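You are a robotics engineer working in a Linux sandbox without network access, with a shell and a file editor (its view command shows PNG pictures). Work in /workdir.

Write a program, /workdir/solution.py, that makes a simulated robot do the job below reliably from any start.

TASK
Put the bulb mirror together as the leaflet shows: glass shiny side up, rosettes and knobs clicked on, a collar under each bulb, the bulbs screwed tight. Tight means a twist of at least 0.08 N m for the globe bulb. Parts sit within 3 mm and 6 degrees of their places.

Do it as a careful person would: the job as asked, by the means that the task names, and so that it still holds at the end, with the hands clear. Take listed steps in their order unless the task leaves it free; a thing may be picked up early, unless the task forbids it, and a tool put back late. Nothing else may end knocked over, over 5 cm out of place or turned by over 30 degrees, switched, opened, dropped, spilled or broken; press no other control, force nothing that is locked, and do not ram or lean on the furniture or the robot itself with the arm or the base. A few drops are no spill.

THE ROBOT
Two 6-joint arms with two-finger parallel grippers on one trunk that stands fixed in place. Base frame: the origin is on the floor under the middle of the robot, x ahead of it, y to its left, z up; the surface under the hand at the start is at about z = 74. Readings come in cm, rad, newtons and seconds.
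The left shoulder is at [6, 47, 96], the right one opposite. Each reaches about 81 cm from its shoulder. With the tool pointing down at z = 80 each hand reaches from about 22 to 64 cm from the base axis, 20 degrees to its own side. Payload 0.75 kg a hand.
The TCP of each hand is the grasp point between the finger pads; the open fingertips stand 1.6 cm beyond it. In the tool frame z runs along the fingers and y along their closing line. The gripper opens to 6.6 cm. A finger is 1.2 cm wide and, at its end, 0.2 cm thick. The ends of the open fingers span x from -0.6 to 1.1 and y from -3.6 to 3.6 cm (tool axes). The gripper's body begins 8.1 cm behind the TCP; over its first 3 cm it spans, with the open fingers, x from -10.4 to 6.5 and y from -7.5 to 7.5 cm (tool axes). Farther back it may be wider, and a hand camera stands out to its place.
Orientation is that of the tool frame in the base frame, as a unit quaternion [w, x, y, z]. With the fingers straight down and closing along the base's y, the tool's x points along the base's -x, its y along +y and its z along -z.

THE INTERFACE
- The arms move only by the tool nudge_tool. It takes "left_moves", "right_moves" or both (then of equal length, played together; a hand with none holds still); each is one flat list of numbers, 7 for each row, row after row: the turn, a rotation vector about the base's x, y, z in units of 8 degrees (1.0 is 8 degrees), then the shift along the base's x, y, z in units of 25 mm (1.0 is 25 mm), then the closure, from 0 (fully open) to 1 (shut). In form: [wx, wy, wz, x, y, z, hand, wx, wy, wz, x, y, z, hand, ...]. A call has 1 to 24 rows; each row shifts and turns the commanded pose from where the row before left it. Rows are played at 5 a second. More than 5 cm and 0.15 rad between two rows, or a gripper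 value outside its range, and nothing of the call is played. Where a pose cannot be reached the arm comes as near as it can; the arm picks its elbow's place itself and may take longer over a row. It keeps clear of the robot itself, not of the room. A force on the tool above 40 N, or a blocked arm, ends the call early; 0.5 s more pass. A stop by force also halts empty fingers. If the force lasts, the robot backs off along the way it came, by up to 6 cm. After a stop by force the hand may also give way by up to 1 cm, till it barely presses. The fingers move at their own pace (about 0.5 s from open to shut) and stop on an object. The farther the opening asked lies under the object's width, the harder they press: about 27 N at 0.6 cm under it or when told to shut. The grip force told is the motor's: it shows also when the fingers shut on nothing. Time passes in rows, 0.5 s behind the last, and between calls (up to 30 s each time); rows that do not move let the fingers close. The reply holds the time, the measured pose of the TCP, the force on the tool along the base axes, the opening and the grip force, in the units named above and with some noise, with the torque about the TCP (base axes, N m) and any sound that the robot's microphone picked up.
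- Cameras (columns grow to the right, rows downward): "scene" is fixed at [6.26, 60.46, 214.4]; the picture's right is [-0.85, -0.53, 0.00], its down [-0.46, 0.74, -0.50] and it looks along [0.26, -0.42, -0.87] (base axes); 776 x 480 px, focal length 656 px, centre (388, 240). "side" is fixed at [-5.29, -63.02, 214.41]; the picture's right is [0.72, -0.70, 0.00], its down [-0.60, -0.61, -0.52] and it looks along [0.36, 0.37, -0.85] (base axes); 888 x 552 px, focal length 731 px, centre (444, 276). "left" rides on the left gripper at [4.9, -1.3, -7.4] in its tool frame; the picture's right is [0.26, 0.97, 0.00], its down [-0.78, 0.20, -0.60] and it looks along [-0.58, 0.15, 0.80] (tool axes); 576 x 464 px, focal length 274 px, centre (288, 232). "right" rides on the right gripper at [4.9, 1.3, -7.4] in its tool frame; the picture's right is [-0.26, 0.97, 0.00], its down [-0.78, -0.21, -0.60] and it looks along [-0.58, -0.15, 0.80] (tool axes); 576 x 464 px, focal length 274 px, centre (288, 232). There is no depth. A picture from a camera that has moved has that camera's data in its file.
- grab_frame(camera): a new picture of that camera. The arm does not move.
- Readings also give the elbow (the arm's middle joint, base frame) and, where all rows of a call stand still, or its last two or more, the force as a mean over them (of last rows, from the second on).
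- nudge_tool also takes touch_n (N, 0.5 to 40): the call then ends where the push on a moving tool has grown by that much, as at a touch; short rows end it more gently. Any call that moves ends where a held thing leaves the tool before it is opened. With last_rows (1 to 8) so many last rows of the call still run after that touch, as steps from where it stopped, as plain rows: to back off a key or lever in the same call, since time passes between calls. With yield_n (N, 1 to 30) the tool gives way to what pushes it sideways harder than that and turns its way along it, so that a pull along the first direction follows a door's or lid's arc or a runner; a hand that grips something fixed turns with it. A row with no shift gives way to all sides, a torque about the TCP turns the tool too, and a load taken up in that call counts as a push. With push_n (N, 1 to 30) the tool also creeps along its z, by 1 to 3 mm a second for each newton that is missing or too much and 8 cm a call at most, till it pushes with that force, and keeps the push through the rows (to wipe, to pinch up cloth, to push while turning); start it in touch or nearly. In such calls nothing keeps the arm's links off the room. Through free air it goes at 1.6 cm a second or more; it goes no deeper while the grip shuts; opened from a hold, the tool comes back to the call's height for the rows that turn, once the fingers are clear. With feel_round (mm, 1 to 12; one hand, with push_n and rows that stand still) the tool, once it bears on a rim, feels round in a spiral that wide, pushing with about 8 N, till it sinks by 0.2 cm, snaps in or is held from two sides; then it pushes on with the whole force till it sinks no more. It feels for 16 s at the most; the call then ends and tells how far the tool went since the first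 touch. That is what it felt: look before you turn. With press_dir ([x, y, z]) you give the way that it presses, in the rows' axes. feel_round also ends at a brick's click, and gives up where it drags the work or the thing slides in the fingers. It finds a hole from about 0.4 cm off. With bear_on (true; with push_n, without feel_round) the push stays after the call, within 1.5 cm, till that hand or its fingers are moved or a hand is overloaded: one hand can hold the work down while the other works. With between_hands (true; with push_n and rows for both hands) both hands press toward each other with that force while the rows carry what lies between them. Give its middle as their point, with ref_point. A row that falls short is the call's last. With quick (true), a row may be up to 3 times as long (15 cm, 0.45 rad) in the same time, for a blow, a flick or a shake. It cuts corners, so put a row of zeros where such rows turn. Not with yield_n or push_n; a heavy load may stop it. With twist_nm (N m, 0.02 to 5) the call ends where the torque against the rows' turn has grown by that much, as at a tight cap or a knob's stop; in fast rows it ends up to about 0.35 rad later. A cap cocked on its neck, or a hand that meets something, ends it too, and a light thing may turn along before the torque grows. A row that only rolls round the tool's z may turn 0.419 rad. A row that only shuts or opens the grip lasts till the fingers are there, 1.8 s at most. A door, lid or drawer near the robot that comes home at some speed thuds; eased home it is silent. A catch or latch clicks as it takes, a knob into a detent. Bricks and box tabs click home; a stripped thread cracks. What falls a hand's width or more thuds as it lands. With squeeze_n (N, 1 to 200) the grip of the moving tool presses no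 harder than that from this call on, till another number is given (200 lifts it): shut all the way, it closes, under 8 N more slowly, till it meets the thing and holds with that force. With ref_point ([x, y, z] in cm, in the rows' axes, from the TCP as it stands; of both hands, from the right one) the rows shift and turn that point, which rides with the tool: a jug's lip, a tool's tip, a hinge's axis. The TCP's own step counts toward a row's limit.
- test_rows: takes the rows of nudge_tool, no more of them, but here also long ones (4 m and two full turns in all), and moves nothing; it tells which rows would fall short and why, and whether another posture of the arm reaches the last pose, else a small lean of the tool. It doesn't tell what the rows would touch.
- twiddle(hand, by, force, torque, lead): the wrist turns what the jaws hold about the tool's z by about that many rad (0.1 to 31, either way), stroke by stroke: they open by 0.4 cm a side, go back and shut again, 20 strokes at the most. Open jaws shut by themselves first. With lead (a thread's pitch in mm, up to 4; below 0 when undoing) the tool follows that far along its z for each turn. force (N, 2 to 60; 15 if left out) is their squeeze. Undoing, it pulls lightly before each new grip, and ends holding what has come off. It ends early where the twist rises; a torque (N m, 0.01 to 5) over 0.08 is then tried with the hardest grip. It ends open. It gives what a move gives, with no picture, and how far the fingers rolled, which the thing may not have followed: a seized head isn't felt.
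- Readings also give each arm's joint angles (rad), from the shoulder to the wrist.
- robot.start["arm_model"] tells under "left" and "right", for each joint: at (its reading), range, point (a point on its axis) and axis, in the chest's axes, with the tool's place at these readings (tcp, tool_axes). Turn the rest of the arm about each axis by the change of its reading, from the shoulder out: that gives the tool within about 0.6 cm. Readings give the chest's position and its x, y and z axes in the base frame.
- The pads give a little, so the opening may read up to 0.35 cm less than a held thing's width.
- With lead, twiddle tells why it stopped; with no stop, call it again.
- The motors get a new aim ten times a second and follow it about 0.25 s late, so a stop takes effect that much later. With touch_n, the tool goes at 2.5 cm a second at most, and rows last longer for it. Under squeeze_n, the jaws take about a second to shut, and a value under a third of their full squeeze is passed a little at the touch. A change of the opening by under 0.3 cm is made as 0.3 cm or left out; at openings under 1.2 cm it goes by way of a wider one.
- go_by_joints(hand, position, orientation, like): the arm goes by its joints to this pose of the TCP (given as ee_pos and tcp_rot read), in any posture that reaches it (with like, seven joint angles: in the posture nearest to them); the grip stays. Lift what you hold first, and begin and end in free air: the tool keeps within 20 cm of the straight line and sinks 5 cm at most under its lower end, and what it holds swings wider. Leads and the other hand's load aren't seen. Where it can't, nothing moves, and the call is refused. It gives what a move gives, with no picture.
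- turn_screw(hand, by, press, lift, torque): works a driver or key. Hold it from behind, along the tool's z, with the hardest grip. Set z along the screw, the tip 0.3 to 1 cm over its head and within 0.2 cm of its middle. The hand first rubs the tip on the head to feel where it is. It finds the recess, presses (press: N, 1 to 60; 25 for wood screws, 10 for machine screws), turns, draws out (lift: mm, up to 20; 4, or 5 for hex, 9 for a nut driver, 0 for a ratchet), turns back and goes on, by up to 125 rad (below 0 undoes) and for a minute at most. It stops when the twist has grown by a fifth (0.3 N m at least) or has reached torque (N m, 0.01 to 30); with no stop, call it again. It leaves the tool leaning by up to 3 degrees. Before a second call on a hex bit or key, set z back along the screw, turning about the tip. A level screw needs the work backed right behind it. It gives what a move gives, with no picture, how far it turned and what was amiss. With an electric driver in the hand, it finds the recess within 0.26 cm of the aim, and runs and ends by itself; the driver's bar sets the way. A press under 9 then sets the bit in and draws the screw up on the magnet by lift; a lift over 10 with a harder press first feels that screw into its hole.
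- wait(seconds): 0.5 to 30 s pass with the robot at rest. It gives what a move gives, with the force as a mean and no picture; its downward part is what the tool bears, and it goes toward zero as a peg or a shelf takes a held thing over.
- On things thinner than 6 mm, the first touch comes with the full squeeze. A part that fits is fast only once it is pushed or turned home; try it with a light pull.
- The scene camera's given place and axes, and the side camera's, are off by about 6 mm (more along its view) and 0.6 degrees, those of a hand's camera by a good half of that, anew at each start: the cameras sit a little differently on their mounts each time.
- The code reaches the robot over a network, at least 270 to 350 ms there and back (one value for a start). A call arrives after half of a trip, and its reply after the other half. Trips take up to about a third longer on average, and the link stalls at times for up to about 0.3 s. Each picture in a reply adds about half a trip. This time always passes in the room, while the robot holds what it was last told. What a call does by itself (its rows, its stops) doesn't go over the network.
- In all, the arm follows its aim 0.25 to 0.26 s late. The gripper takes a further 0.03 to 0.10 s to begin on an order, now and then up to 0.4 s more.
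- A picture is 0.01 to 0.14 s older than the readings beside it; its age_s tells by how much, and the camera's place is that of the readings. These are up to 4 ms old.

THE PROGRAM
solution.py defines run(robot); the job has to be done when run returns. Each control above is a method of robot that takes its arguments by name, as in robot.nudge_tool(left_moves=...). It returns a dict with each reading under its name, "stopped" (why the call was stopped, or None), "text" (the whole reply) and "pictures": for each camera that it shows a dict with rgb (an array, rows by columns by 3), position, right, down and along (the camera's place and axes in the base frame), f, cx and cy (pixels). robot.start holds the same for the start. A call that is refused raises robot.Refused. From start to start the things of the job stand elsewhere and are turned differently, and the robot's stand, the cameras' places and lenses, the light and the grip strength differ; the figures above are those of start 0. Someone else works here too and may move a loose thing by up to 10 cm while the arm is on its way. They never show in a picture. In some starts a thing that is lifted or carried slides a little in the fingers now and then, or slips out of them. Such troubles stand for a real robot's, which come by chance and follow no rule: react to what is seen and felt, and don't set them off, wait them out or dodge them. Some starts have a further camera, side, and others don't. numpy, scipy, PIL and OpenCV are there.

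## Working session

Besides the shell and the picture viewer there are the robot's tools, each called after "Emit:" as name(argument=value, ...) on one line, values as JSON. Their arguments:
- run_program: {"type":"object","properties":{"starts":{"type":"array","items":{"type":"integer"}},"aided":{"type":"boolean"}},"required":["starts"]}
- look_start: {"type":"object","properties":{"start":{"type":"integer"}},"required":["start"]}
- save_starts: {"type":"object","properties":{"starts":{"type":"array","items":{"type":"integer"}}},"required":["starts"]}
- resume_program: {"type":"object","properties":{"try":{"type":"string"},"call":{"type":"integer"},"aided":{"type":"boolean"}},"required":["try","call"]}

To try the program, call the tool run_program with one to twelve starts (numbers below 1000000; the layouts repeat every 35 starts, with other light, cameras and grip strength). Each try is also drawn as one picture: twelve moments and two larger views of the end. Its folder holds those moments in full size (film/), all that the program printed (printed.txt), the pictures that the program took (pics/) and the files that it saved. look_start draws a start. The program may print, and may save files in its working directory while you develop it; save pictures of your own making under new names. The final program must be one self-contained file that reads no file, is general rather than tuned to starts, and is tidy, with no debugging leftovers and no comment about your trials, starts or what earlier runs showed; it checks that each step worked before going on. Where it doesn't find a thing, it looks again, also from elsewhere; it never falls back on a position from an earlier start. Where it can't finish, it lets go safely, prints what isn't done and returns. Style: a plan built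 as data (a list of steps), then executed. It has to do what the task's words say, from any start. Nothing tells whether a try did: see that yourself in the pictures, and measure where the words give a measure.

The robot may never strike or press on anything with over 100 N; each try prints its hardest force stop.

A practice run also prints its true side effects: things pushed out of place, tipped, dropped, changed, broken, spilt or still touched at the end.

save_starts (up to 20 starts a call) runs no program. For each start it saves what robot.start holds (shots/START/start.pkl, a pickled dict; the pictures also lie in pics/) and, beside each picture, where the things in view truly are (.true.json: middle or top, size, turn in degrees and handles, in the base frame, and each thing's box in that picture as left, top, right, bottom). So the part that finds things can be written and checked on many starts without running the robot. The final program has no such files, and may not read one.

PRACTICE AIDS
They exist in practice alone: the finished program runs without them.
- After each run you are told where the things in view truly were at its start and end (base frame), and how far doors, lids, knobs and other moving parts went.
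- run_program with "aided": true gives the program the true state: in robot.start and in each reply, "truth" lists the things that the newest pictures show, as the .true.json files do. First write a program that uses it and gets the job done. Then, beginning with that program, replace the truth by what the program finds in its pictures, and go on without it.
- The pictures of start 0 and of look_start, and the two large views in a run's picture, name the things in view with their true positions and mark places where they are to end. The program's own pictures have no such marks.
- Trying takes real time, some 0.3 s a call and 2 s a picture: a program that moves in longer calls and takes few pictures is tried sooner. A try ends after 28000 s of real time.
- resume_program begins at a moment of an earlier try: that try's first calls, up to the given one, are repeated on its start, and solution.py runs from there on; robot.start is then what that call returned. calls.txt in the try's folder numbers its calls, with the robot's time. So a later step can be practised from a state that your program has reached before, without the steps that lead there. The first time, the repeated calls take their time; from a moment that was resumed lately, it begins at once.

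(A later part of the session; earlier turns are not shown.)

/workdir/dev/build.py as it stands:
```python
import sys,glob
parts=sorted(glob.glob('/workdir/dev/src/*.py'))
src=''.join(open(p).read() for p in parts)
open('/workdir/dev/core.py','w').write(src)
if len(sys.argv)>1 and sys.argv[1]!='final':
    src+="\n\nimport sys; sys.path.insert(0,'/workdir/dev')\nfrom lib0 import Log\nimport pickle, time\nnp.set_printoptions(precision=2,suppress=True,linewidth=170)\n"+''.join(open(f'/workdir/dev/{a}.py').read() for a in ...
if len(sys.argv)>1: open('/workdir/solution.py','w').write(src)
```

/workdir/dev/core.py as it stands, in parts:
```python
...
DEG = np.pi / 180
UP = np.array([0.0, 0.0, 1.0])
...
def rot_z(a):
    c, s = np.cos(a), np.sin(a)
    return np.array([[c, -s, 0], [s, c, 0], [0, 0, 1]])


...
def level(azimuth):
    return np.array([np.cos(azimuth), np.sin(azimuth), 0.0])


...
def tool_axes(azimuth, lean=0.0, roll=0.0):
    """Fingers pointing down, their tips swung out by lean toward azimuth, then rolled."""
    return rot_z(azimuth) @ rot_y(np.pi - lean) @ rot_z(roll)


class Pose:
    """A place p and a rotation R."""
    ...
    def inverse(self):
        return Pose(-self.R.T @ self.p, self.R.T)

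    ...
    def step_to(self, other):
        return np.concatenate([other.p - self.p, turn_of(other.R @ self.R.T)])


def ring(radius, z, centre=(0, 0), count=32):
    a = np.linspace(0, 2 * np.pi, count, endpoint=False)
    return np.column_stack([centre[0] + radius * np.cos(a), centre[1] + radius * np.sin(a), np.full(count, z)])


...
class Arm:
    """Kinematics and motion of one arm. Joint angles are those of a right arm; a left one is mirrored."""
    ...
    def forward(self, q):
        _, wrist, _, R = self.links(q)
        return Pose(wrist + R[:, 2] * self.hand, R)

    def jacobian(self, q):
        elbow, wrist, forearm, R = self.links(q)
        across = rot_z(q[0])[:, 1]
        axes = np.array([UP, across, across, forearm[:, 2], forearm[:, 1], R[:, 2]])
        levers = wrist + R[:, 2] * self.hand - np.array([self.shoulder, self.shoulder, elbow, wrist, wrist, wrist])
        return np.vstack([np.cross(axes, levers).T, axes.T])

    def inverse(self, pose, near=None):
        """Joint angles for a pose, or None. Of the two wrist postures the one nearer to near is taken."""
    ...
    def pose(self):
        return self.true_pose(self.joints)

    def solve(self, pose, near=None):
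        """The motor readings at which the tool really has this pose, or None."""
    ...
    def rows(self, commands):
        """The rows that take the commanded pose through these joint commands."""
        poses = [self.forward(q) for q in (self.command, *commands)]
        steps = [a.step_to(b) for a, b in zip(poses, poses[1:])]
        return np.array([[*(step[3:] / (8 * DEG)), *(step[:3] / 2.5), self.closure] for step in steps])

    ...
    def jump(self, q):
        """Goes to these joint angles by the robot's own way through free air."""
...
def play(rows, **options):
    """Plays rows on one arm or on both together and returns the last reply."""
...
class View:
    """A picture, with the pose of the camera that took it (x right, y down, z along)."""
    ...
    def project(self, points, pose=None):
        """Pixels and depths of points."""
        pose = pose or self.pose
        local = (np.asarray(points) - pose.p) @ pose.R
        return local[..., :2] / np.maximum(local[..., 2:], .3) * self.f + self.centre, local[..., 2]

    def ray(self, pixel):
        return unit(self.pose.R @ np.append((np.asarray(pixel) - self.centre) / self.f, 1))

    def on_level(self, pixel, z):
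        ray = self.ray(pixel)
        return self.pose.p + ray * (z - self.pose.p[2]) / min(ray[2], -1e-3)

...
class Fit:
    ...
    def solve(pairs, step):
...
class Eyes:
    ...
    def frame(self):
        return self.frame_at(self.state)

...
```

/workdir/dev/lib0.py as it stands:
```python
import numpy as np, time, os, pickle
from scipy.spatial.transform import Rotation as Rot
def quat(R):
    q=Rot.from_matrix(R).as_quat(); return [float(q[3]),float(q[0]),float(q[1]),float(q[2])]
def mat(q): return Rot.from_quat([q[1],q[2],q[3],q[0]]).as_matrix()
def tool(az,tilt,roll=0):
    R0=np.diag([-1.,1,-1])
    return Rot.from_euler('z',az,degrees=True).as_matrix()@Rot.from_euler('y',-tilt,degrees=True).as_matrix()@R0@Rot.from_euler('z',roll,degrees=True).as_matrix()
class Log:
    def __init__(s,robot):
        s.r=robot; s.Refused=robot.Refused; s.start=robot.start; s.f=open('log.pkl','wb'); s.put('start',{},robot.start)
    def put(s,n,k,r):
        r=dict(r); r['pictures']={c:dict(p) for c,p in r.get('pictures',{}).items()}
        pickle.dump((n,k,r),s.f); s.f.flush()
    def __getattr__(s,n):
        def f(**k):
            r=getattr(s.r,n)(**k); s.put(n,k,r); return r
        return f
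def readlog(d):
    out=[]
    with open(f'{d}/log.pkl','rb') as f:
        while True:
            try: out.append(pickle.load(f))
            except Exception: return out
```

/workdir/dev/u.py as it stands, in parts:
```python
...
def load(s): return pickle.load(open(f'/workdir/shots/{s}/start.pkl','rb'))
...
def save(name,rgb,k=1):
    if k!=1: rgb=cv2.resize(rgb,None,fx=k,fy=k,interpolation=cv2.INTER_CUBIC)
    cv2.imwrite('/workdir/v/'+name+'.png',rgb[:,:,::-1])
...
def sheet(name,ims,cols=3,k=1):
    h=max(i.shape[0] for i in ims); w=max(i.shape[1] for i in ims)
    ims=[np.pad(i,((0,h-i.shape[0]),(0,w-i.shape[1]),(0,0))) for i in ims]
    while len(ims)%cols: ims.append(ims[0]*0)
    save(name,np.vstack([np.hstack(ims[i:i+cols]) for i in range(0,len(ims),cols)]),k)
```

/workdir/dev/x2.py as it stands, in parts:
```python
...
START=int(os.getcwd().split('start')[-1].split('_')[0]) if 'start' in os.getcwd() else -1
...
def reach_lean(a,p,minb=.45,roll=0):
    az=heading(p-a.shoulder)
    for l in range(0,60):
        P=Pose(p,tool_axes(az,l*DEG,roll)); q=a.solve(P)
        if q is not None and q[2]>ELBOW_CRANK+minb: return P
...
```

Emit:
run_program(starts=[111])

```text
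start 111: the program ran to its end; ended at 162 s after 140 calls; force stops 0; side effects: none; picture: runs/010_start111/film.png
truly, at the start (base frame, cm): bulb mirror frame middle [45.0, 4.3, 76.8], turned -90.0 degrees; square looking glass middle [50.5, 36.3, 76.8], turned -90.0 degrees; bulb collar middle [40.8, -20.9, 75.9], turned -90.0 degrees; bulb collar middle [36.8, -27.5, 75.9], turned -42.0 degrees; bulb collar middle [41.6, -35.3, 75.9], turned 82.0 degrees; bulb collar middle [28.5, -19.8, 75.7], turned 37.0 degrees; bulb collar middle [28.3, -27.1, 75.6], turned 74.0 degrees; bulb collar middle [31.4, -34.9, 75.9], turned 48.0 degrees; globe bulb middle [66.2, -35.5, 75.7], turned -163.0 degrees; globe bulb middle [62.3, -38.3, 75.7], turned -10.0 degrees; globe bulb middle [71.2, -22.4, 75.7], turned -31.0 degrees; globe bulb middle [49.8, -20.9, 78.6], turned -90.0 degrees; globe bulb middle [49.8, -27.5, 78.6], turned -90.0 degrees; globe bulb middle [49.8, -34.1, 78.6], turned -90.0 degrees; corner rosette middle [36.4, 44.6, 75.5], turned 21.0 degrees; corner rosette middle [37.4, 38.9, 75.5], turned -90.0 degrees
truly, at the end (base frame, cm): bulb mirror frame middle [45.0, 4.3, 76.8], turned -90.0 degrees; square looking glass middle [50.5, 36.3, 76.8], turned -90.0 degrees; bulb collar middle [40.8, -20.9, 75.9], turned -90.0 degrees; bulb collar middle [36.8, -27.5, 75.9], turned -42.0 degrees; bulb collar middle [41.6, -35.3, 75.9], turned 82.0 degrees; bulb collar middle [28.5, -19.8, 75.7], turned 37.0 degrees; bulb collar middle [28.3, -27.1, 75.6], turned 74.0 degrees; bulb collar middle [31.4, -34.9, 75.9], turned 48.0 degrees; globe bulb middle [66.2, -35.5, 75.7], turned -163.0 degrees; globe bulb middle [62.3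, -38.3, 75.7], turned -10.0 degrees; globe bulb middle [71.2, -22.4, 75.7], turned -31.0 degrees; globe bulb middle [49.8, -20.9, 78.6], turned -90.0 degrees; globe bulb middle [49.8, -27.5, 78.6], turned -90.0 degrees; globe bulb middle [49.8, -34.1, 78.6], turned -90.0 degrees; corner rosette middle [36.4, 44.6, 75.5], turned 21.0 degrees; corner rosette middle [37.4, 38.9, 75.5], turned -90.0 degrees
still [[ 0.0 -0.1 -0.3 -0.3 -0.5 -0.5 -0.8 -0.9 -1.0 -1.1]
 [ 0.0 -0.0 -0.1 -0.4 -0.4 -0.5 -0.5 -0.6 -0.6 -0.7]
 [-0.8 -1.0 -1.3 -1.7 -1.9 -2.2 -2.4 -2.5 -2.7 -2.9]]
axis 0
[[ -0.9  -1.0  -1.6  -0.2   0.3   1.6   2.8   3.1   4.3   4.6   5.9   7.2   7.3   9.8  10.4  10.6   9.5   8.6   7.4   6.0   4.1   3.5   2.8   1.1  -0.4  -0.6  -1.1
   -3.2  -3.7  -4.3  -5.9  -6.5  -8.3  -8.8  -8.9  -9.0  -9.0  -8.4  -6.8  -5.7]
 [ -0.8  -0.5  -0.0   0.0  -0.1  -0.2  -0.4  -0.4  -0.2  -0.2  -0.5  -0.3  -0.4  -0.6  -0.6  -0.6  -0.6  -0.6  -0.6  -0.7  -0.6  -0.7  -0.7  -0.6  -1.0  -1.1  -0.6
   -0.6  -0.6  -0.8  -0.6  -0.7  -0.8  -0.9  -0.8  -0.9  -0.9  -0.9  -1.1  -1.1]
 [ -3.0  -4.0  -5.2  -5.4  -5.6  -6.1  -5.8  -6.4  -6.9  -6.8  -5.9  -5.8  -6.3  -5.6  -5.6  -5.7  -8.2  -9.5 -10.5 -12.9 -15.4 -15.4 -14.6 -14.9 -14.9 -14.9 -15.2
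  -15.3 -15.3 -14.3 -13.8 -14.3 -13.7 -14.5 -14.4 -14.2 -14.0 -12.3  -9.9  -8.4]]
axis 1
[[-5.3 -5.1 -5.0 -4.5 -4.5 -4.3 -4.2 -4.1 -4.0 -4.0 -4.2 -4.1 -4.0 -4.0 -3.9 -4.2 -4.0 -3.9 -3.8 -3.7 -3.7 -3.6 -3.5 -3.5 -3.5 -3.6 -3.7 -3.6 -3.6 -3.6 -3.5 -3.5 -3.3
  -3.3 -3.2 -3.3 -3.2 -3.2 -3.2 -3.1]
 [-1.1 -1.1 -1.0  0.5  1.6  2.0  2.5  3.3  4.7  5.2  7.0  7.4  8.3  9.0  9.4  9.5  9.5  9.5  9.5  9.4  9.1  8.8  7.4  6.8  5.0  4.5  2.7  2.1  0.6  0.1 -1.5 -2.0 -3.2
  -3.5 -3.6 -3.7 -3.7 -3.7 -3.7 -3.6]
 [-7.2 -7.1 -7.0 -7.1 -7.0 -7.1 -7.1 -7.2 -7.1 -7.0 -6.8 -6.8 -6.9 -6.9 -6.9 -6.9 -6.8 -6.7 -6.7 -6.7 -6.6 -6.7 -6.5 -6.5 -6.6 -6.6 -6.8 -6.9 -6.9 -6.9 -6.7 -6.7 -6.7
  -6.7 -6.6 -6.6 -6.7 -6.7 -6.7 -6.7]]
axis 2
[[-3.5 -3.6 -4.4 -4.5 -5.5 -5.6 -5.8 -5.8 -5.7 -5.2 -5.3 -5.3 -5.4 -5.7 -5.3 -5.0 -4.3 -3.2 -2.7 -2.7 -2.5 -2.5 -1.7 -1.3 -0.8 -1.7 -1.6 -1.6 -1.3 -1.4 -0.9 -1.4 -1.5
  -1.5 -1.6 -1.8 -2.2 -3.1 -3.2 -3.6]
 [-3.5 -3.5 -3.5 -3.5 -3.4 -3.4 -3.3 -3.2 -3.1 -2.8 -2.9 -2.8 -3.0 -2.9 -2.7 -2.6 -2.7 -2.6 -2.4 -2.5 -2.4 -2.4 -2.5 -2.5 -2.4 -2.4 -2.3 -2.3 -2.5 -2.3 -2.3 -2.2 -2.1
  -2.1 -2.2 -2.1 -1.9 -1.9 -1.9 -1.9]
 [-6.8 -6.8 -6.8 -6.7 -6.5 -5.8 -5.5 -5.3 -4.7 -3.2 -2.7 -2.4 -1.8 -1.4 -1.1 -0.9 -1.0 -0.9 -0.9 -1.0 -1.0 -1.1 -1.0 -1.1 -1.7 -3.3 -4.0 -4.2 -4.7 -4.9 -5.2 -6.7 -7.0
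  -7.2 -7.4 -7.6 -7.6 -7.9 -8.0 -8.0]]
still [[-3.6 -3.6 -3.6 -3.5 -3.5 -3.5 -3.5 -3.5]
 [-2.0 -1.9 -1.9 -1.8 -1.8 -1.8 -1.8 -1.8]
 [-8.0 -8.0 -7.9 -7.9 -7.8 -7.8 -7.8 -7.8]]
```

View /workdir/v/a.png

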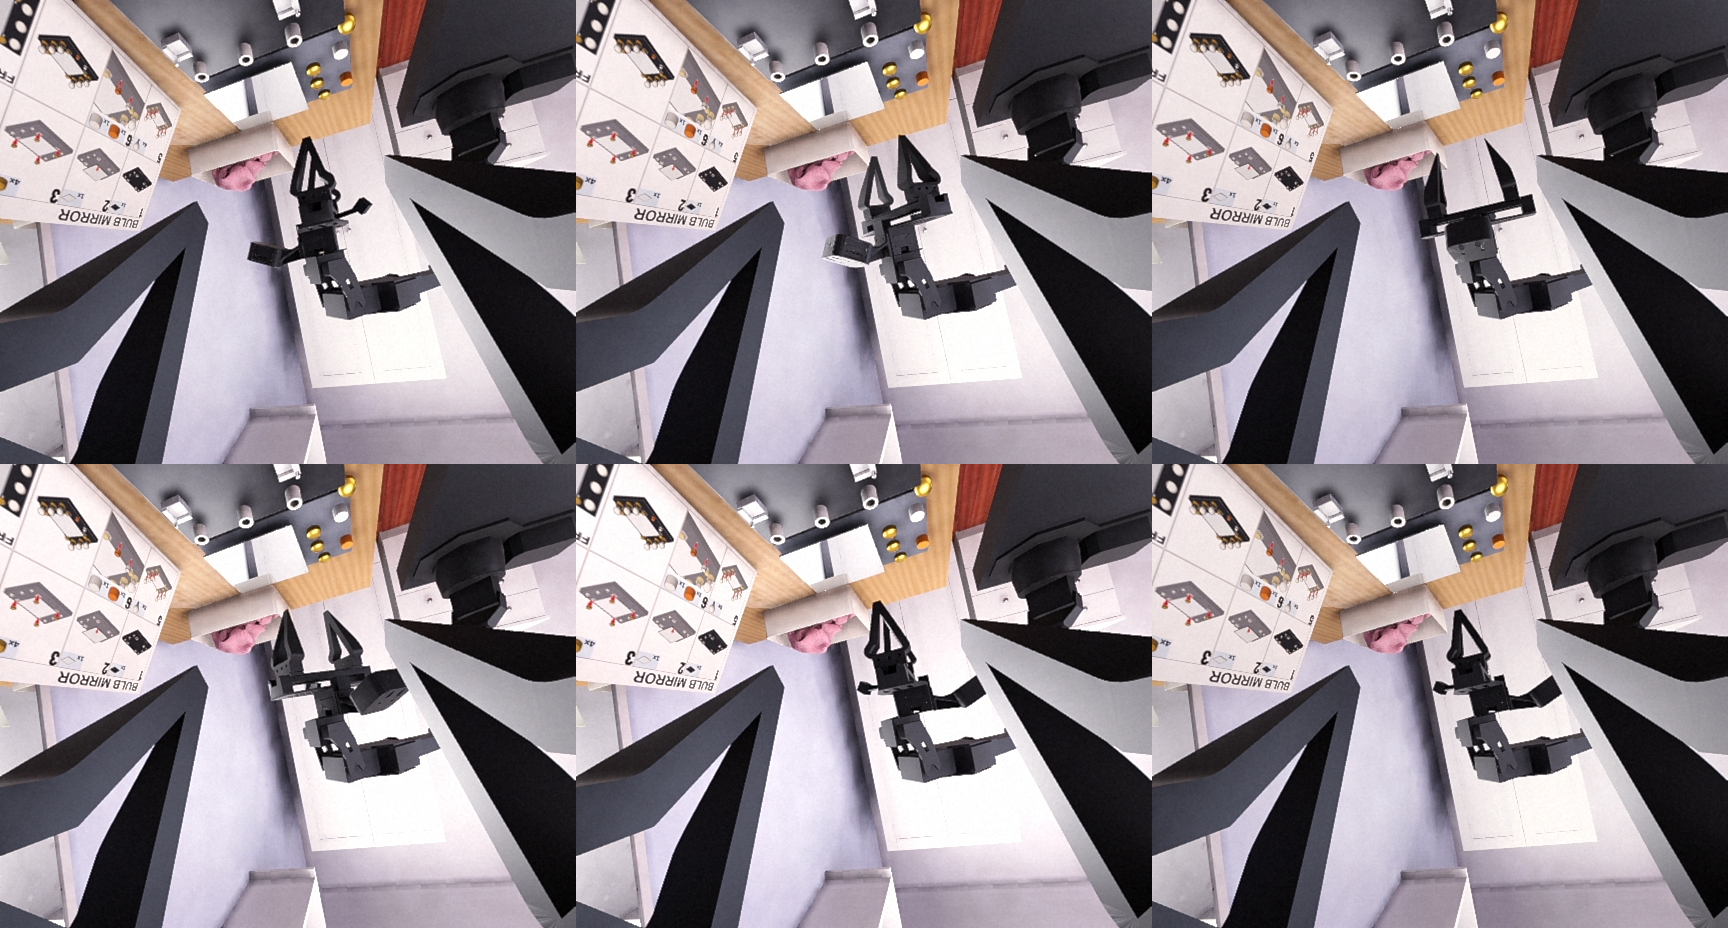

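View /workdir/v/b.png

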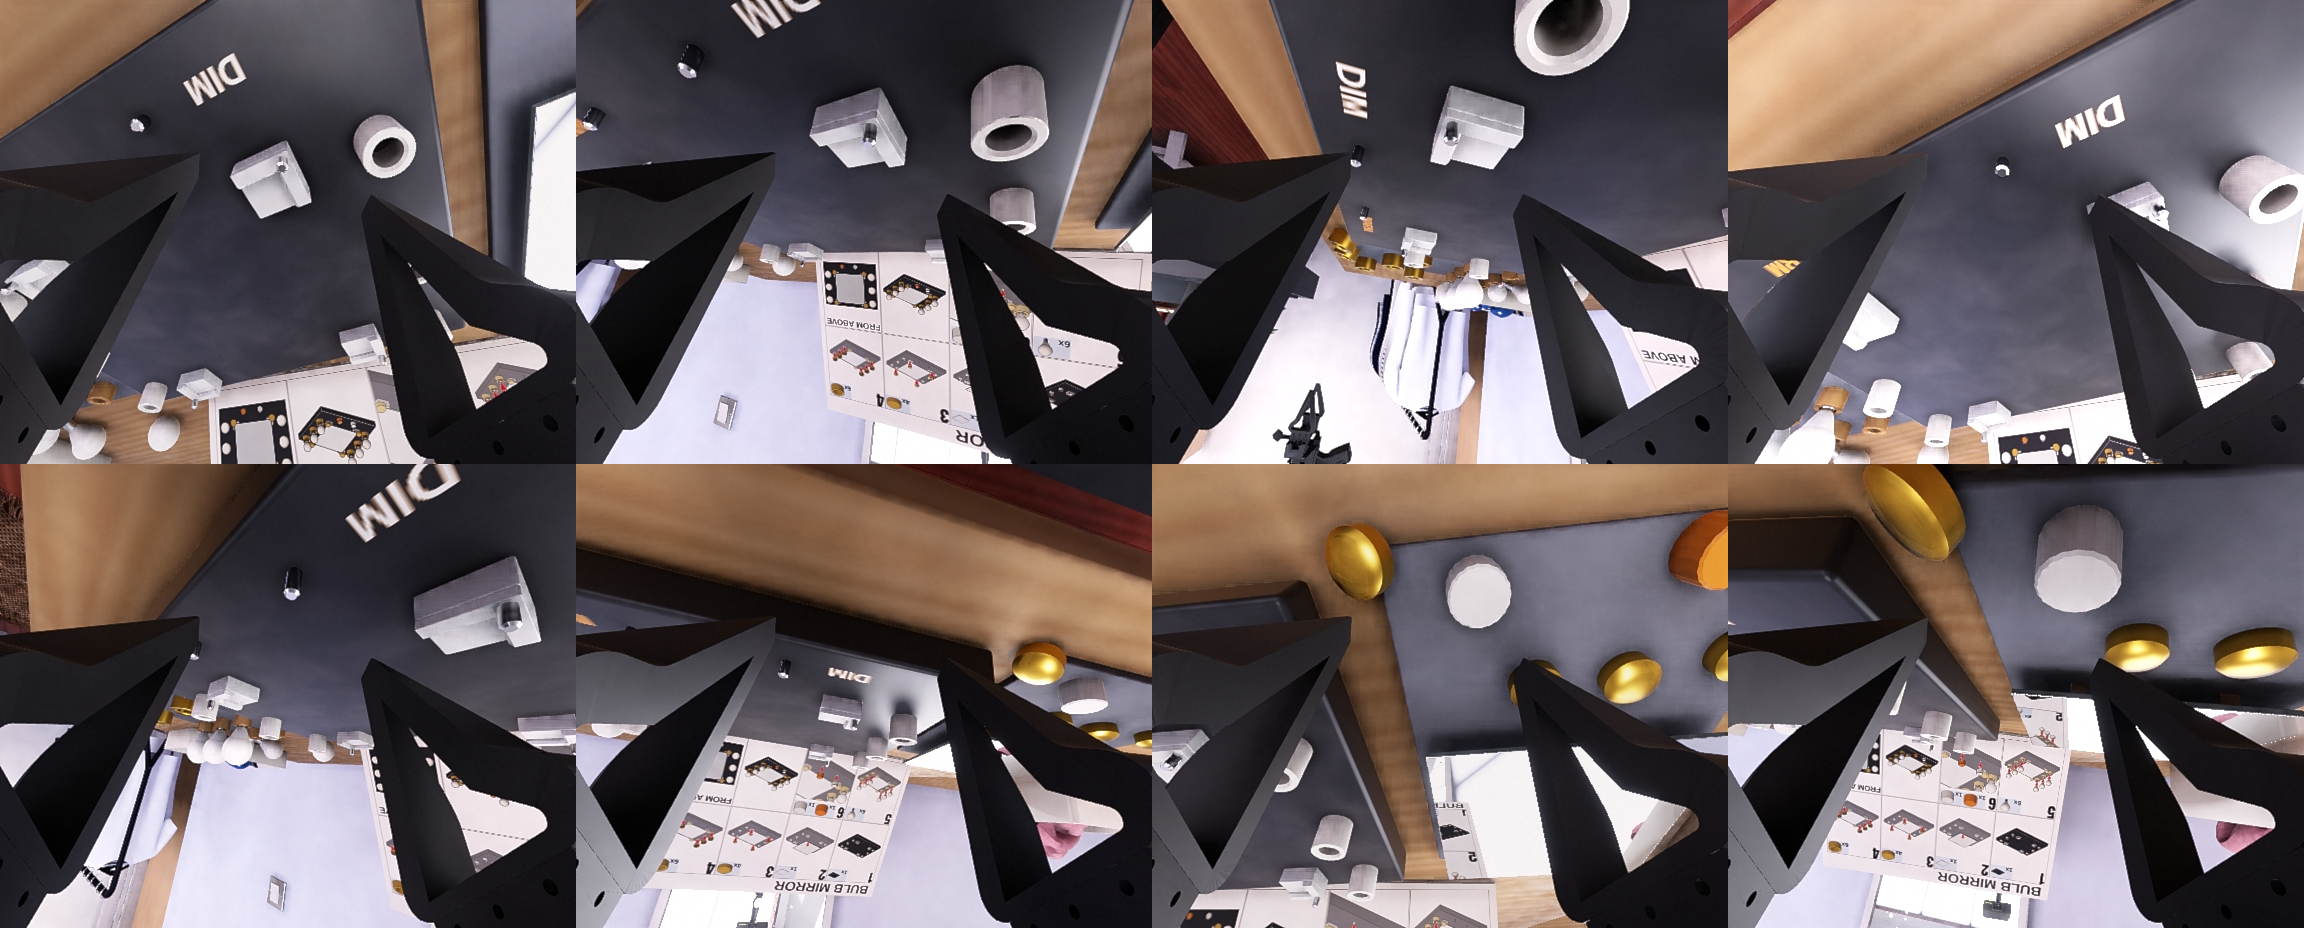

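```bash
cd /workdir/dev; cat > vv.py <<'E'
from u import *
from core import *
np.set_printoptions(precision=2,suppress=True,linewidth=170)
def views(run):
    out=[]
    for tag,name,rgb,f,c,p,R,tp,tR,fr,reg,w,others in pickle.load(open(f'/workdir/runs/{run}/views.pkl','rb')):
        v=View(dict(rgb=rgb,f=f,cx=c[0]+.5,cy=c[1]+.5,position=p,right=R[:,0],down=R[:,1],along=R[:,2]))
        v.tool=Pose(tp,tR); v.frame=Pose((fr[0],fr[1],0),rot_z(fr[2])); v.tag=tag; v.arm=name; v.registered=reg; v.opening=w; v.others=others
        out.append(v)
    return out
def crop(v,at,half,lines=(),size=400,gain=1,pts=()):
    c,d=v.project(np.asarray(at,float)); h=half*v.f/d; k=size/(2*h)
    M=np.array([[k,0,size/2-k*c[0]],[0,k,size/2-k*c[1]]])
    im=cv2.warpAffine(v.rgb,M,(size,size),flags=cv2.INTER_CUBIC)
    if gain!=1: im=(255*(im/255.)**(1/gain)).astype(np.uint8)
    for L in lines:
        p=v.project(L)[0]*k+M[:,2]
        cv2.polylines(im,[(p*8).round().astype(np.int32)],True,(0,255,0),1,cv2.LINE_AA,3)
    for P in pts:
        for p in v.project(np.reshape(P,(-1,3)))[0]*k+M[:,2]: cv2.circle(im,tuple((p*8).round().astype(int)),8,(255,0,0),-1,cv2.LINE_AA,3)
    return im
def tri(pairs):
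    A=np.zeros((3,3)); b=np.zeros(3)
    for v,px in pairs:
        r=v.ray(px); M=np.eye(3)-np.outer(r,r); A+=M; b+=M@v.pose.p
    return np.linalg.solve(A,b)
E
python3 - <<'E'
from vv import *
V=views('009_start41'); print([v.registered for v in V])
W=V[6:]
pin=tri([(W[0],(282,166)),(W[1],(869-576,141)),(W[2],(1451-1152,140)),(W[4],(510,623-464))]); print(W[0].frame.inverse()(pin))
sh=tri([(W[0],(137,125)),(W[1],(687-576,70)),(W[3],(2002-1728,171)),(W[4],(292,593-464))]); print(W[0].frame.inverse()(sh))
ims=[]
for v in (W[0],W[1],W[2],W[4]):
    F=v.frame; at=(-7.6,10.1)
    ims.append(crop(v,F((*at,79.3)),1.3,[F(ring(.3,z,at)) for z in (79,79.7)],gain=1.3))
for v in (W[0],W[1],W[3],W[4]):
    F=v.frame; at=(-11.5,4.5)
    ims.append(crop(v,F((*at,78)),1.3,[F(ring(.3,z,at)) for z in (77.42,78.4)],gain=2))
k=tri([(W[6],(1478-1152,597-464)),(W[7],(2078-1728,582-464))]); print(k)
for v in W[6:8]: ims.append(crop(v,k-UP,2.2,[ring(1.3,z,k) for z in (74.8,76.8)]))
r=np.array([37.4,33.2,75.5])
for v in W[6:8]:
    r=W[6].on_level((1630-1152,676-464),75.6); ims.append(crop(v,r,2.2,[ring(1.5,z,r) for z in (74.8,75.6)],pts=[(r[0],r[1],76.2)]))
sheet('a',ims,4)
ims=[]
for v in V[:6]:
    p,R,w=v.others['left']; T=Pose(p,R)
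    g=[T(np.array([(x,0,z) for z in (-20,2)])) for x in range(-12,9,4)]+[T(np.array([(x,0,z) for x in (-12,8)])) for z in range(-20,1,4)]
    if v is V[2]: g=[T(np.array([(0,x,z) for z in (-20,2)])) for x in range(-8,9,4)]+[T(np.array([(0,x,z) for x in (-8,8)])) for z in range(-20,1,4)]
    ims.append(crop(v,T((0,0,-10)),15,g,size=640,gain=1.6)); print(T.inverse()(v.pose.p))
sheet('b',[ims[0],ims[2],ims[4]],3)
E
```

```text
[0, 0, 0, 0, 0, 0, 307, 313, 239, 280, 281, 0, 153, 0]
[-7.61 10.09 79.64]
[-11.97   4.53  78.41]
[31.68 30.43 76.5 ]
[  3.75 -36.82 -12.24]
[-23.08 -28.93 -12.28]
[-36.75  -4.12 -12.22]
[-28.86  23.06 -12.26]
[ -4.16  36.7  -12.26]
[ -3.86  36.71 -12.27]
```

View /workdir/v/a.png

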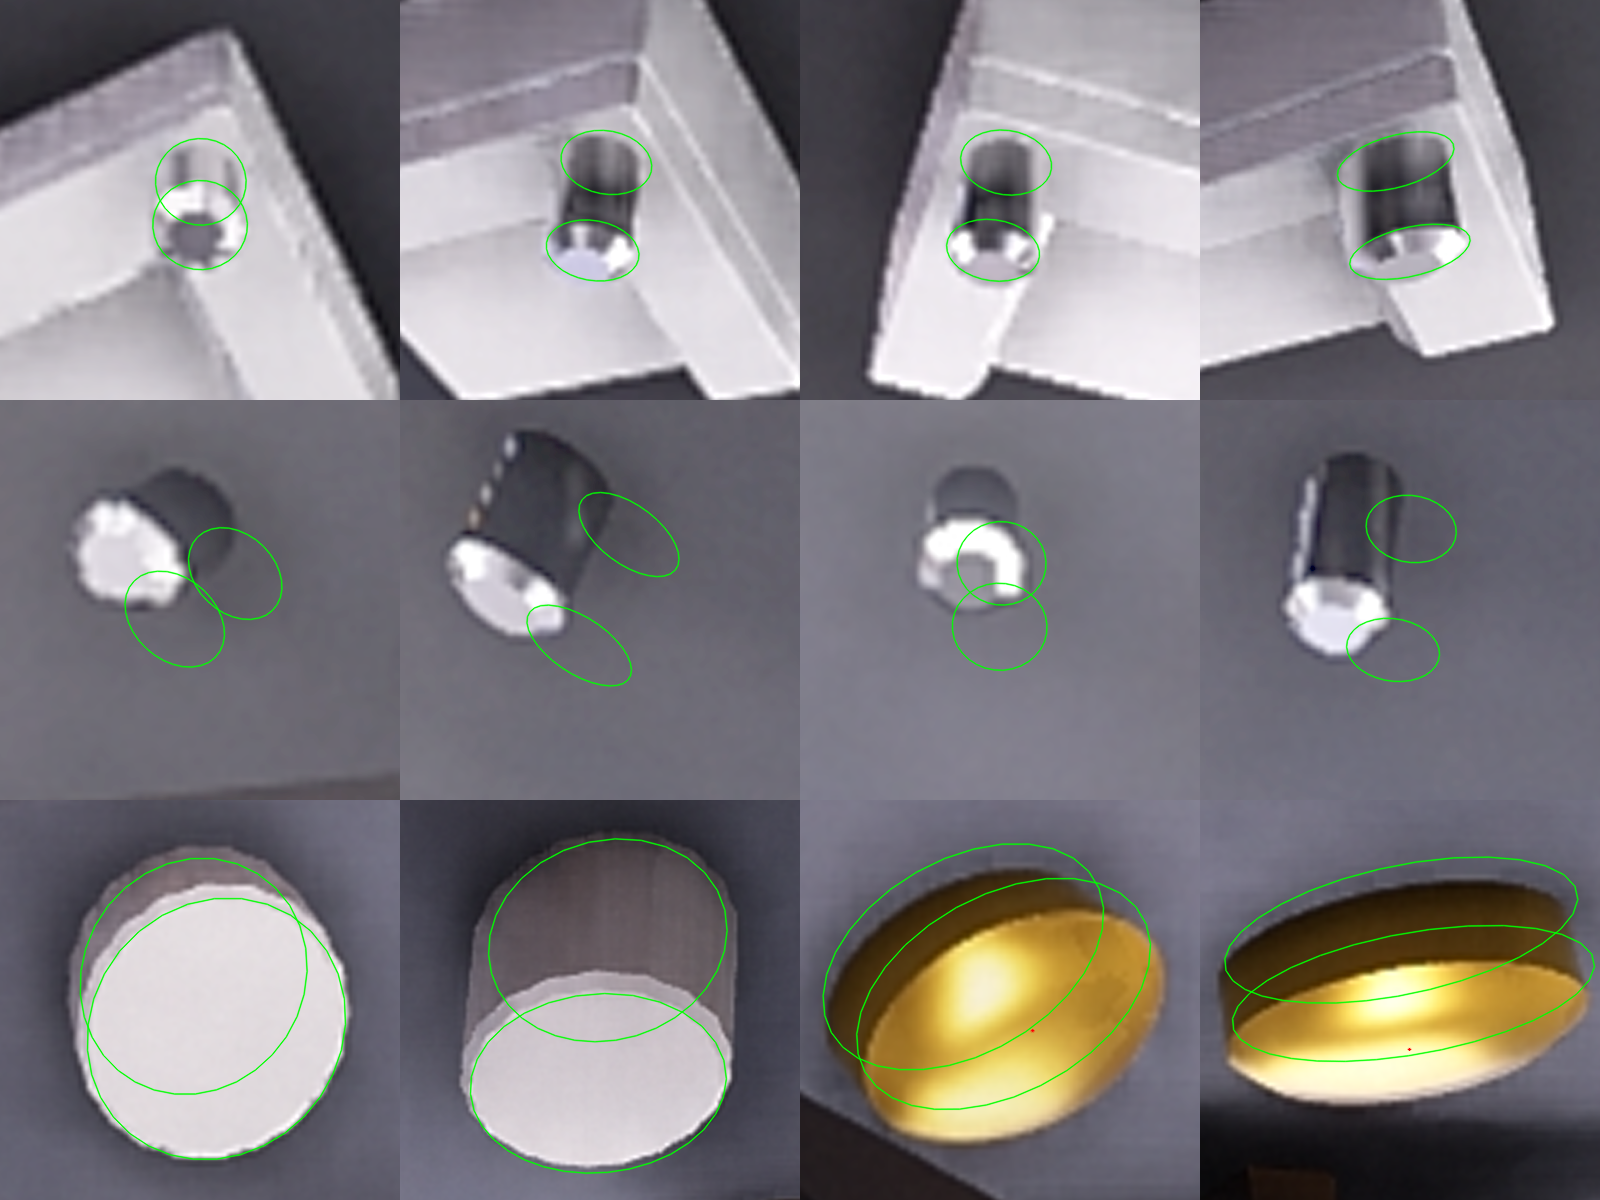

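View /workdir/v/b.png

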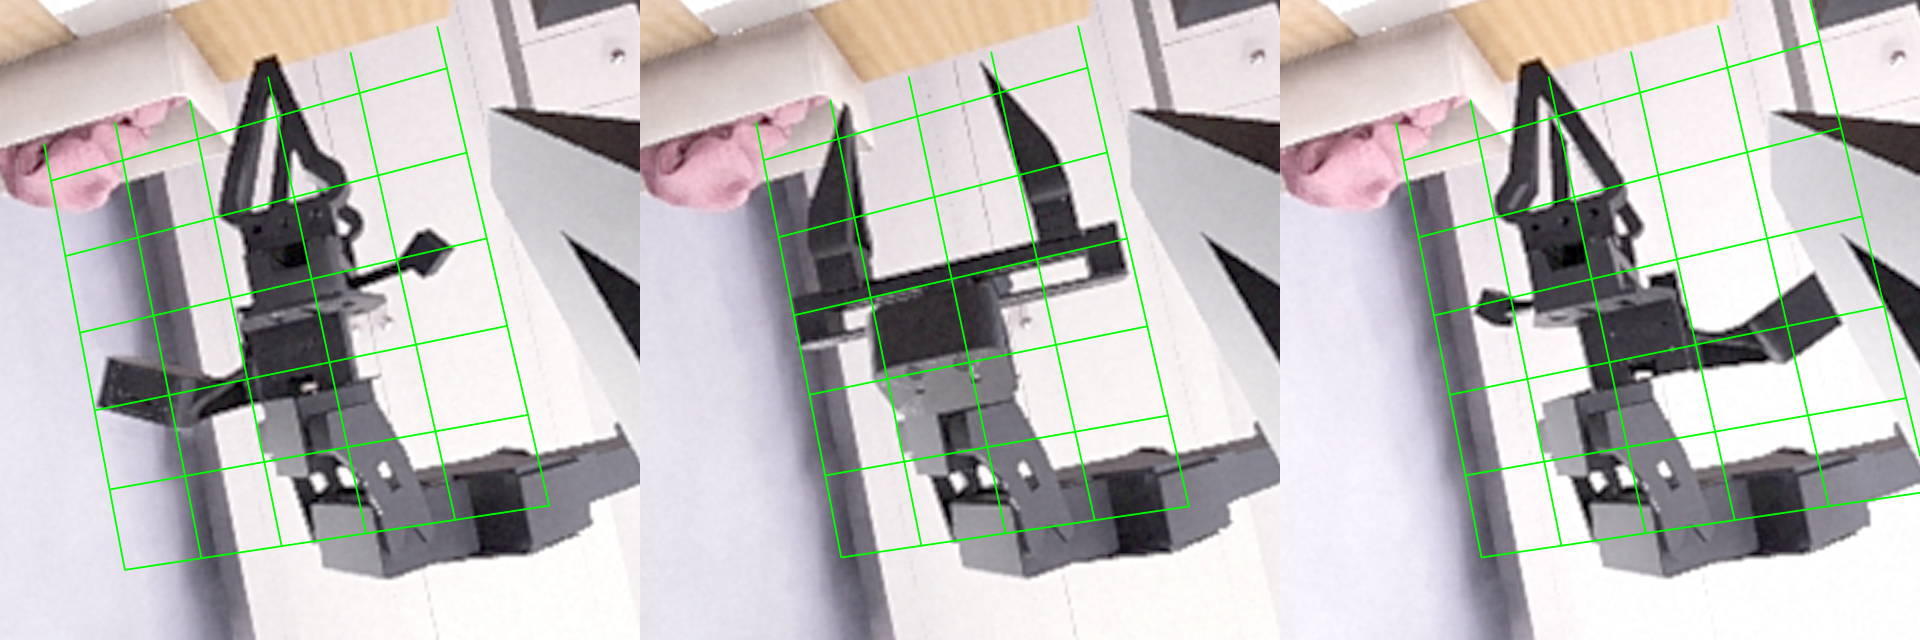

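```bash
cd /workdir/dev; cat > x5.py <<'E'
def e_joint(robot):
    arms={n:Arm(robot,n) for n in ('left','right')}; rec={}
    d={3:35,4:50,5:62}[START//35]
    for a in arms.values():
        P=reach_lean(a,a.shoulder+level(-.1*a.side)*d+UP*(-8 if d<55 else 0)); a.jump(a.solve(P))
    for j in range(5):
        st=[2,3,3,1.5,1.5][j]/1000
        for s in [1]*9+[-1]*14+[1]*12:
            new={a:a.command+np.eye(6)[j]*s*st for a in arms.values()}
            play({a:a.rows([new[a]]) for a in arms.values()})
            for a in arms.values(): a.command=new[a]; rec.setdefault((a.name,j),[]).append((a.command.copy(),a.joints.copy(),a.reading.p.copy(),a.jacobian(a.joints)[:3,j]))
    pickle.dump(rec,open('rec.pkl','wb'))
    a=arms['right']
    for y in (-20,-8,4):
      for az in (0,90,180):
        out=''
        for x in (26,23,20,17):
            P=Pose((x,y,77),tool_axes(az*DEG)); q=a.solve(P)
            if q is None: out+=' -'; continue
            a.jump(a.solve(Pose((30,y,95),tool_axes(az*DEG)))) if x==26 else None
            st=a.forward(a.command).step_to(P)
            r=robot.test_rows(right_moves=[*(st[3:]/8/DEG),*(st[:3]/2.5),0]); out+=' '+('BODY' if 'body' in r['text'] else 'short' if 'short' in r['text'] else 'ok')
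        print(y,az,out)
    print(r['text'])
EXP={3:e_joint,4:e_joint,5:e_joint}
E
python3 build.py x0 x2 x5
```

```text
(no output)
```

Emit:
run_program(starts=[111,146,181])

```text
start 111: the program ran to its end; ended at 223 s after 222 calls; force stops 0; side effects: none; picture: runs/011_start111/film.png
truly, at the start (base frame, cm): bulb mirror frame middle [45.0, 4.3, 76.8], turned -90.0 degrees; square looking glass middle [50.5, 36.3, 76.8], turned -90.0 degrees; bulb collar middle [40.8, -20.9, 75.9], turned -90.0 degrees; bulb collar middle [36.8, -27.5, 75.9], turned -42.0 degrees; bulb collar middle [41.6, -35.3, 75.9], turned 82.0 degrees; bulb collar middle [28.5, -19.8, 75.7], turned 37.0 degrees; bulb collar middle [28.3, -27.1, 75.6], turned 74.0 degrees; bulb collar middle [31.4, -34.9, 75.9], turned 48.0 degrees; globe bulb middle [66.2, -35.5, 75.7], turned -163.0 degrees; globe bulb middle [62.3, -38.3, 75.7], turned -10.0 degrees; globe bulb middle [71.2, -22.4, 75.7], turned -31.0 degrees; globe bulb middle [49.8, -20.9, 78.6], turned -90.0 degrees; globe bulb middle [49.8, -27.5, 78.6], turned -90.0 degrees; globe bulb middle [49.8, -34.1, 78.6], turned -90.0 degrees; corner rosette middle [36.4, 44.6, 75.5], turned 21.0 degrees; corner rosette middle [37.4, 38.9, 75.5], turned -90.0 degrees
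truly, at the end (base frame, cm): bulb mirror frame middle [45.0, 4.3, 76.8], turned -90.0 degrees; square looking glass middle [50.5, 36.3, 76.8], turned -90.0 degrees; bulb collar middle [40.8, -20.9, 75.9], turned -90.0 degrees; bulb collar middle [36.8, -27.5, 75.9], turned -42.0 degrees; bulb collar middle [41.6, -35.3, 75.9], turned 82.0 degrees; bulb collar middle [28.5, -19.8, 75.7], turned 37.0 degrees; bulb collar middle [28.3, -27.1, 75.6], turned 74.0 degrees; bulb collar middle [31.4, -34.9, 75.9], turned 48.0 degrees; globe bulb middle [66.2, -35.5, 75.7], turned -163.0 degrees; globe bulb middle [62.3, -38.3, 75.7], turned -10.0 degrees; globe bulb middle [71.2, -22.4, 75.7], turned -31.0 degrees; globe bulb middle [49.8, -20.9, 78.6], turned -90.0 degrees; globe bulb middle [49.8, -27.5, 78.6], turned -90.0 degrees; globe bulb middle [49.8, -34.1, 78.6], turned -90.0 degrees; corner rosette middle [36.4, 44.6, 75.5], turned 21.0 degrees; corner rosette middle [37.4, 38.9, 75.5], turned -90.0 degrees
-20 0  ok ok BODY BODY
-20 90  ok BODY BODY BODY
-20 180  ok ok BODY BODY
-8 0  ok ok BODY BODY
-8 90  ok BODY BODY BODY
-8 180  ok ok BODY BODY
4 0  ok ok BODY BODY
4 90  ok BODY BODY BODY
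4 180  ok ok BODY BODY
right hand would fall short: row 1 (row 1: the arm would meet the robot's body; short by 4.6 cm and 0.0 rad; no clear posture reaches the last pose from here)

start 146: the program ran to its end; ended at 217 s after 222 calls; force stops 0; side effects: none; picture: runs/011_start146/film.png
truly, at the start (base frame, cm): bulb mirror frame middle [45.0, 4.3, 76.8], turned -90.0 degrees; square looking glass middle [50.5, 36.3, 76.8], turned -90.0 degrees; bulb collar middle [40.8, -20.9, 75.9], turned -90.0 degrees; bulb collar middle [36.8, -27.5, 75.9], turned -42.0 degrees; bulb collar middle [41.6, -35.3, 75.9], turned 82.0 degrees; bulb collar middle [28.5, -19.8, 75.7], turned 37.0 degrees; bulb collar middle [28.3, -27.1, 75.6], turned 74.0 degrees; bulb collar middle [31.4, -34.9, 75.9], turned 48.0 degrees; globe bulb middle [66.2, -35.5, 75.7], turned -163.0 degrees; globe bulb middle [62.3, -38.3, 75.7], turned -10.0 degrees; globe bulb middle [71.2, -22.4, 75.7], turned -31.0 degrees; globe bulb middle [49.8, -20.9, 78.6], turned -90.0 degrees; globe bulb middle [49.8, -27.5, 78.6], turned -90.0 degrees; globe bulb middle [49.8, -34.1, 78.6], turned -90.0 degrees; corner rosette middle [36.4, 44.6, 75.5], turned 21.0 degrees; corner rosette middle [37.4, 38.9, 75.5], turned -90.0 degrees
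truly, at the end (base frame, cm): bulb mirror frame middle [45.0, 4.3, 76.8], turned -90.0 degrees; square looking glass middle [50.5, 36.3, 76.8], turned -90.0 degrees; bulb collar middle [40.8, -20.9, 75.9], turned -90.0 degrees; bulb collar middle [36.8, -27.5, 75.9], turned -42.0 degrees; bulb collar middle [41.6, -35.3, 75.9], turned 82.0 degrees; bulb collar middle [28.5, -19.8, 75.7], turned 37.0 degrees; bulb collar middle [28.3, -27.1, 75.6], turned 74.0 degrees; bulb collar middle [31.4, -34.9, 75.9], turned 48.0 degrees; globe bulb middle [66.2, -35.5, 75.7], turned -163.0 degrees; globe bulb middle [62.3, -38.3, 75.7], turned -10.0 degrees; globe bulb middle [71.2, -22.4, 75.7], turned -31.0 degrees; globe bulb middle [49.8, -20.9, 78.6], turned -90.0 degrees; globe bulb middle [49.8, -27.5, 78.6], turned -90.0 degrees; globe bulb middle [49.8, -34.1, 78.6], turned -90.0 degrees; corner rosette middle [36.4, 44.6, 75.5], turned 21.0 degrees; corner rosette middle [37.4, 38.9, 75.5], turned -90.0 degrees
-20 0  ok ok BODY BODY
-20 90  ok BODY BODY BODY
-20 180  ok ok BODY BODY
-8 0  ok ok BODY BODY
-8 90  ok BODY BODY BODY
-8 180  ok ok BODY BODY
4 0  ok ok BODY BODY
4 90  ok BODY BODY BODY
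4 180  ok ok BODY BODY
right hand would fall short: row 1 (row 1: the arm would meet the robot's body; short by 4.6 cm and 0.0 rad; no clear posture reaches the last pose from here)

start 181: the program ran to its end; ended at 225 s after 222 calls; force stops 0; side effects: none; picture: runs/011_start181/film.png
truly, at the start (base frame, cm): bulb mirror frame middle [45.0, 4.3, 76.8], turned -90.0 degrees; square looking glass middle [50.5, 36.3, 76.8], turned -90.0 degrees; bulb collar middle [40.8, -20.9, 75.9], turned -90.0 degrees; bulb collar middle [36.8, -27.5, 75.9], turned -42.0 degrees; bulb collar middle [41.6, -35.3, 75.9], turned 82.0 degrees; bulb collar middle [28.5, -19.8, 75.7], turned 37.0 degrees; bulb collar middle [28.3, -27.1, 75.6], turned 74.0 degrees; bulb collar middle [31.4, -34.9, 75.9], turned 48.0 degrees; globe bulb middle [66.2, -35.5, 75.7], turned -163.0 degrees; globe bulb middle [62.3, -38.3, 75.7], turned -10.0 degrees; globe bulb middle [71.2, -22.4, 75.7], turned -31.0 degrees; globe bulb middle [49.8, -20.9, 78.6], turned -90.0 degrees; globe bulb middle [49.8, -27.5, 78.6], turned -90.0 degrees; globe bulb middle [49.8, -34.1, 78.6], turned -90.0 degrees; corner rosette middle [36.4, 44.6, 75.5], turned 21.0 degrees; corner rosette middle [37.4, 38.9, 75.5], turned -90.0 degrees
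truly, at the end (base frame, cm): bulb mirror frame middle [45.0, 4.3, 76.8], turned -90.0 degrees; square looking glass middle [50.5, 36.3, 76.8], turned -90.0 degrees; bulb collar middle [40.8, -20.9, 75.9], turned -90.0 degrees; bulb collar middle [36.8, -27.5, 75.9], turned -42.0 degrees; bulb collar middle [41.6, -35.3, 75.9], turned 82.0 degrees; bulb collar middle [28.5, -19.8, 75.7], turned 37.0 degrees; bulb collar middle [28.3, -27.1, 75.6], turned 74.0 degrees; bulb collar middle [31.4, -34.9, 75.9], turned 48.0 degrees; globe bulb middle [66.2, -35.5, 75.7], turned -163.0 degrees; globe bulb middle [62.3, -38.3, 75.7], turned -10.0 degrees; globe bulb middle [71.2, -22.4, 75.7], turned -31.0 degrees; globe bulb middle [49.8, -20.9, 78.6], turned -90.0 degrees; globe bulb middle [49.8, -27.5, 78.6], turned -90.0 degrees; globe bulb middle [49.8, -34.1, 78.6], turned -90.0 degrees; corner rosette middle [36.4, 44.6, 75.5], turned 21.0 degrees; corner rosette middle [37.4, 38.9, 75.5], turned -90.0 degrees
-20 0  ok ok BODY BODY
-20 90  ok BODY BODY BODY
-20 180  ok ok BODY BODY
-8 0  ok ok BODY BODY
-8 90  ok BODY BODY BODY
-8 180  ok ok BODY BODY
4 0  ok ok BODY BODY
4 90  ok BODY BODY BODY
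4 180  ok ok BODY BODY
right hand would fall short: row 1 (row 1: the arm would meet the robot's body; short by 4.6 cm and 0.0 rad; no clear posture reaches the last pose from here)
```

```bash
cd /workdir/dev; python3 - <<'E'
from vv import *
im=np.full((900,1500,3),255,np.uint8)
cols=[(255,0,0),(0,150,0),(0,0,255)]
for k,s in enumerate((111,146,181)):
    rec=pickle.load(open(f'/workdir/runs/011_start{s}/rec.pkl','rb'))
    for (n,j),R in rec.items():
        c=np.array([r[0][j] for r in R])*1000; p=np.array([r[2] for r in R]); J=R[0][3]
        q=(p-p[0])@J/(J@J)*1000; c=c-c[0]
        ox,oy=j*300+150,(0 if n=='left' else 450)+225; sc=[11,7,7,15,15][j]
        pts=np.c_[ox+(c-c.mean())*sc*.7,oy-(q-q.mean())*sc].astype(np.int32)
        cv2.polylines(im,[pts],False,cols[k],1,cv2.LINE_AA)
        for p_ in pts: cv2.circle(im,tuple(p_),2,cols[k],-1)
        print(s,n,j,'half band %.1f %.1f'%(((c-q)[6:9].mean()-(c-q)[20:23].mean())/2,((c-q)[-3:].mean()-(c-q)[20:23].mean())/2),end=' | ' if j<4 else '\n')
save('a',im)
E
```

```text
111 left 0 half band 6.8 6.9 | 111 right 0 half band 6.0 7.1 | 111 left 1 half band 10.0 10.0 | 111 right 1 half band 9.3 10.4 | 111 left 2 half band 8.4 7.9 | 111 right 2 half band 7.8 6.9 | 111 left 3 half band 2.9 2.4 | 111 right 3 half band 4.4 3.5 | 111 left 4 half band 0.5 0.2
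111 right 4 half band 1.7 3.3
146 left 0 half band 6.5 6.1 | 146 right 0 half band 7.1 7.0 | 146 left 1 half band 14.1 12.7 | 146 right 1 half band 14.8 14.9 | 146 left 2 half band 7.0 6.6 | 146 right 2 half band 6.9 6.1 | 146 left 3 half band 4.9 4.9 | 146 right 3 half band 5.5 3.3 | 146 left 4 half band 3.0 2.7
146 right 4 half band 3.1 2.0
181 left 0 half band 7.1 6.5 | 181 right 0 half band 6.3 6.3 | 181 left 1 half band 12.5 13.8 | 181 right 1 half band 9.5 12.0 | 181 left 2 half band 3.1 -2.5 | 181 right 2 half band 3.2 -5.9 | 181 left 3 half band 0.5 0.9 | 181 right 3 half band 3.3 4.7 | 181 left 4 half band -5.6 -5.2
181 right 4 half band -5.5 -4.0
```

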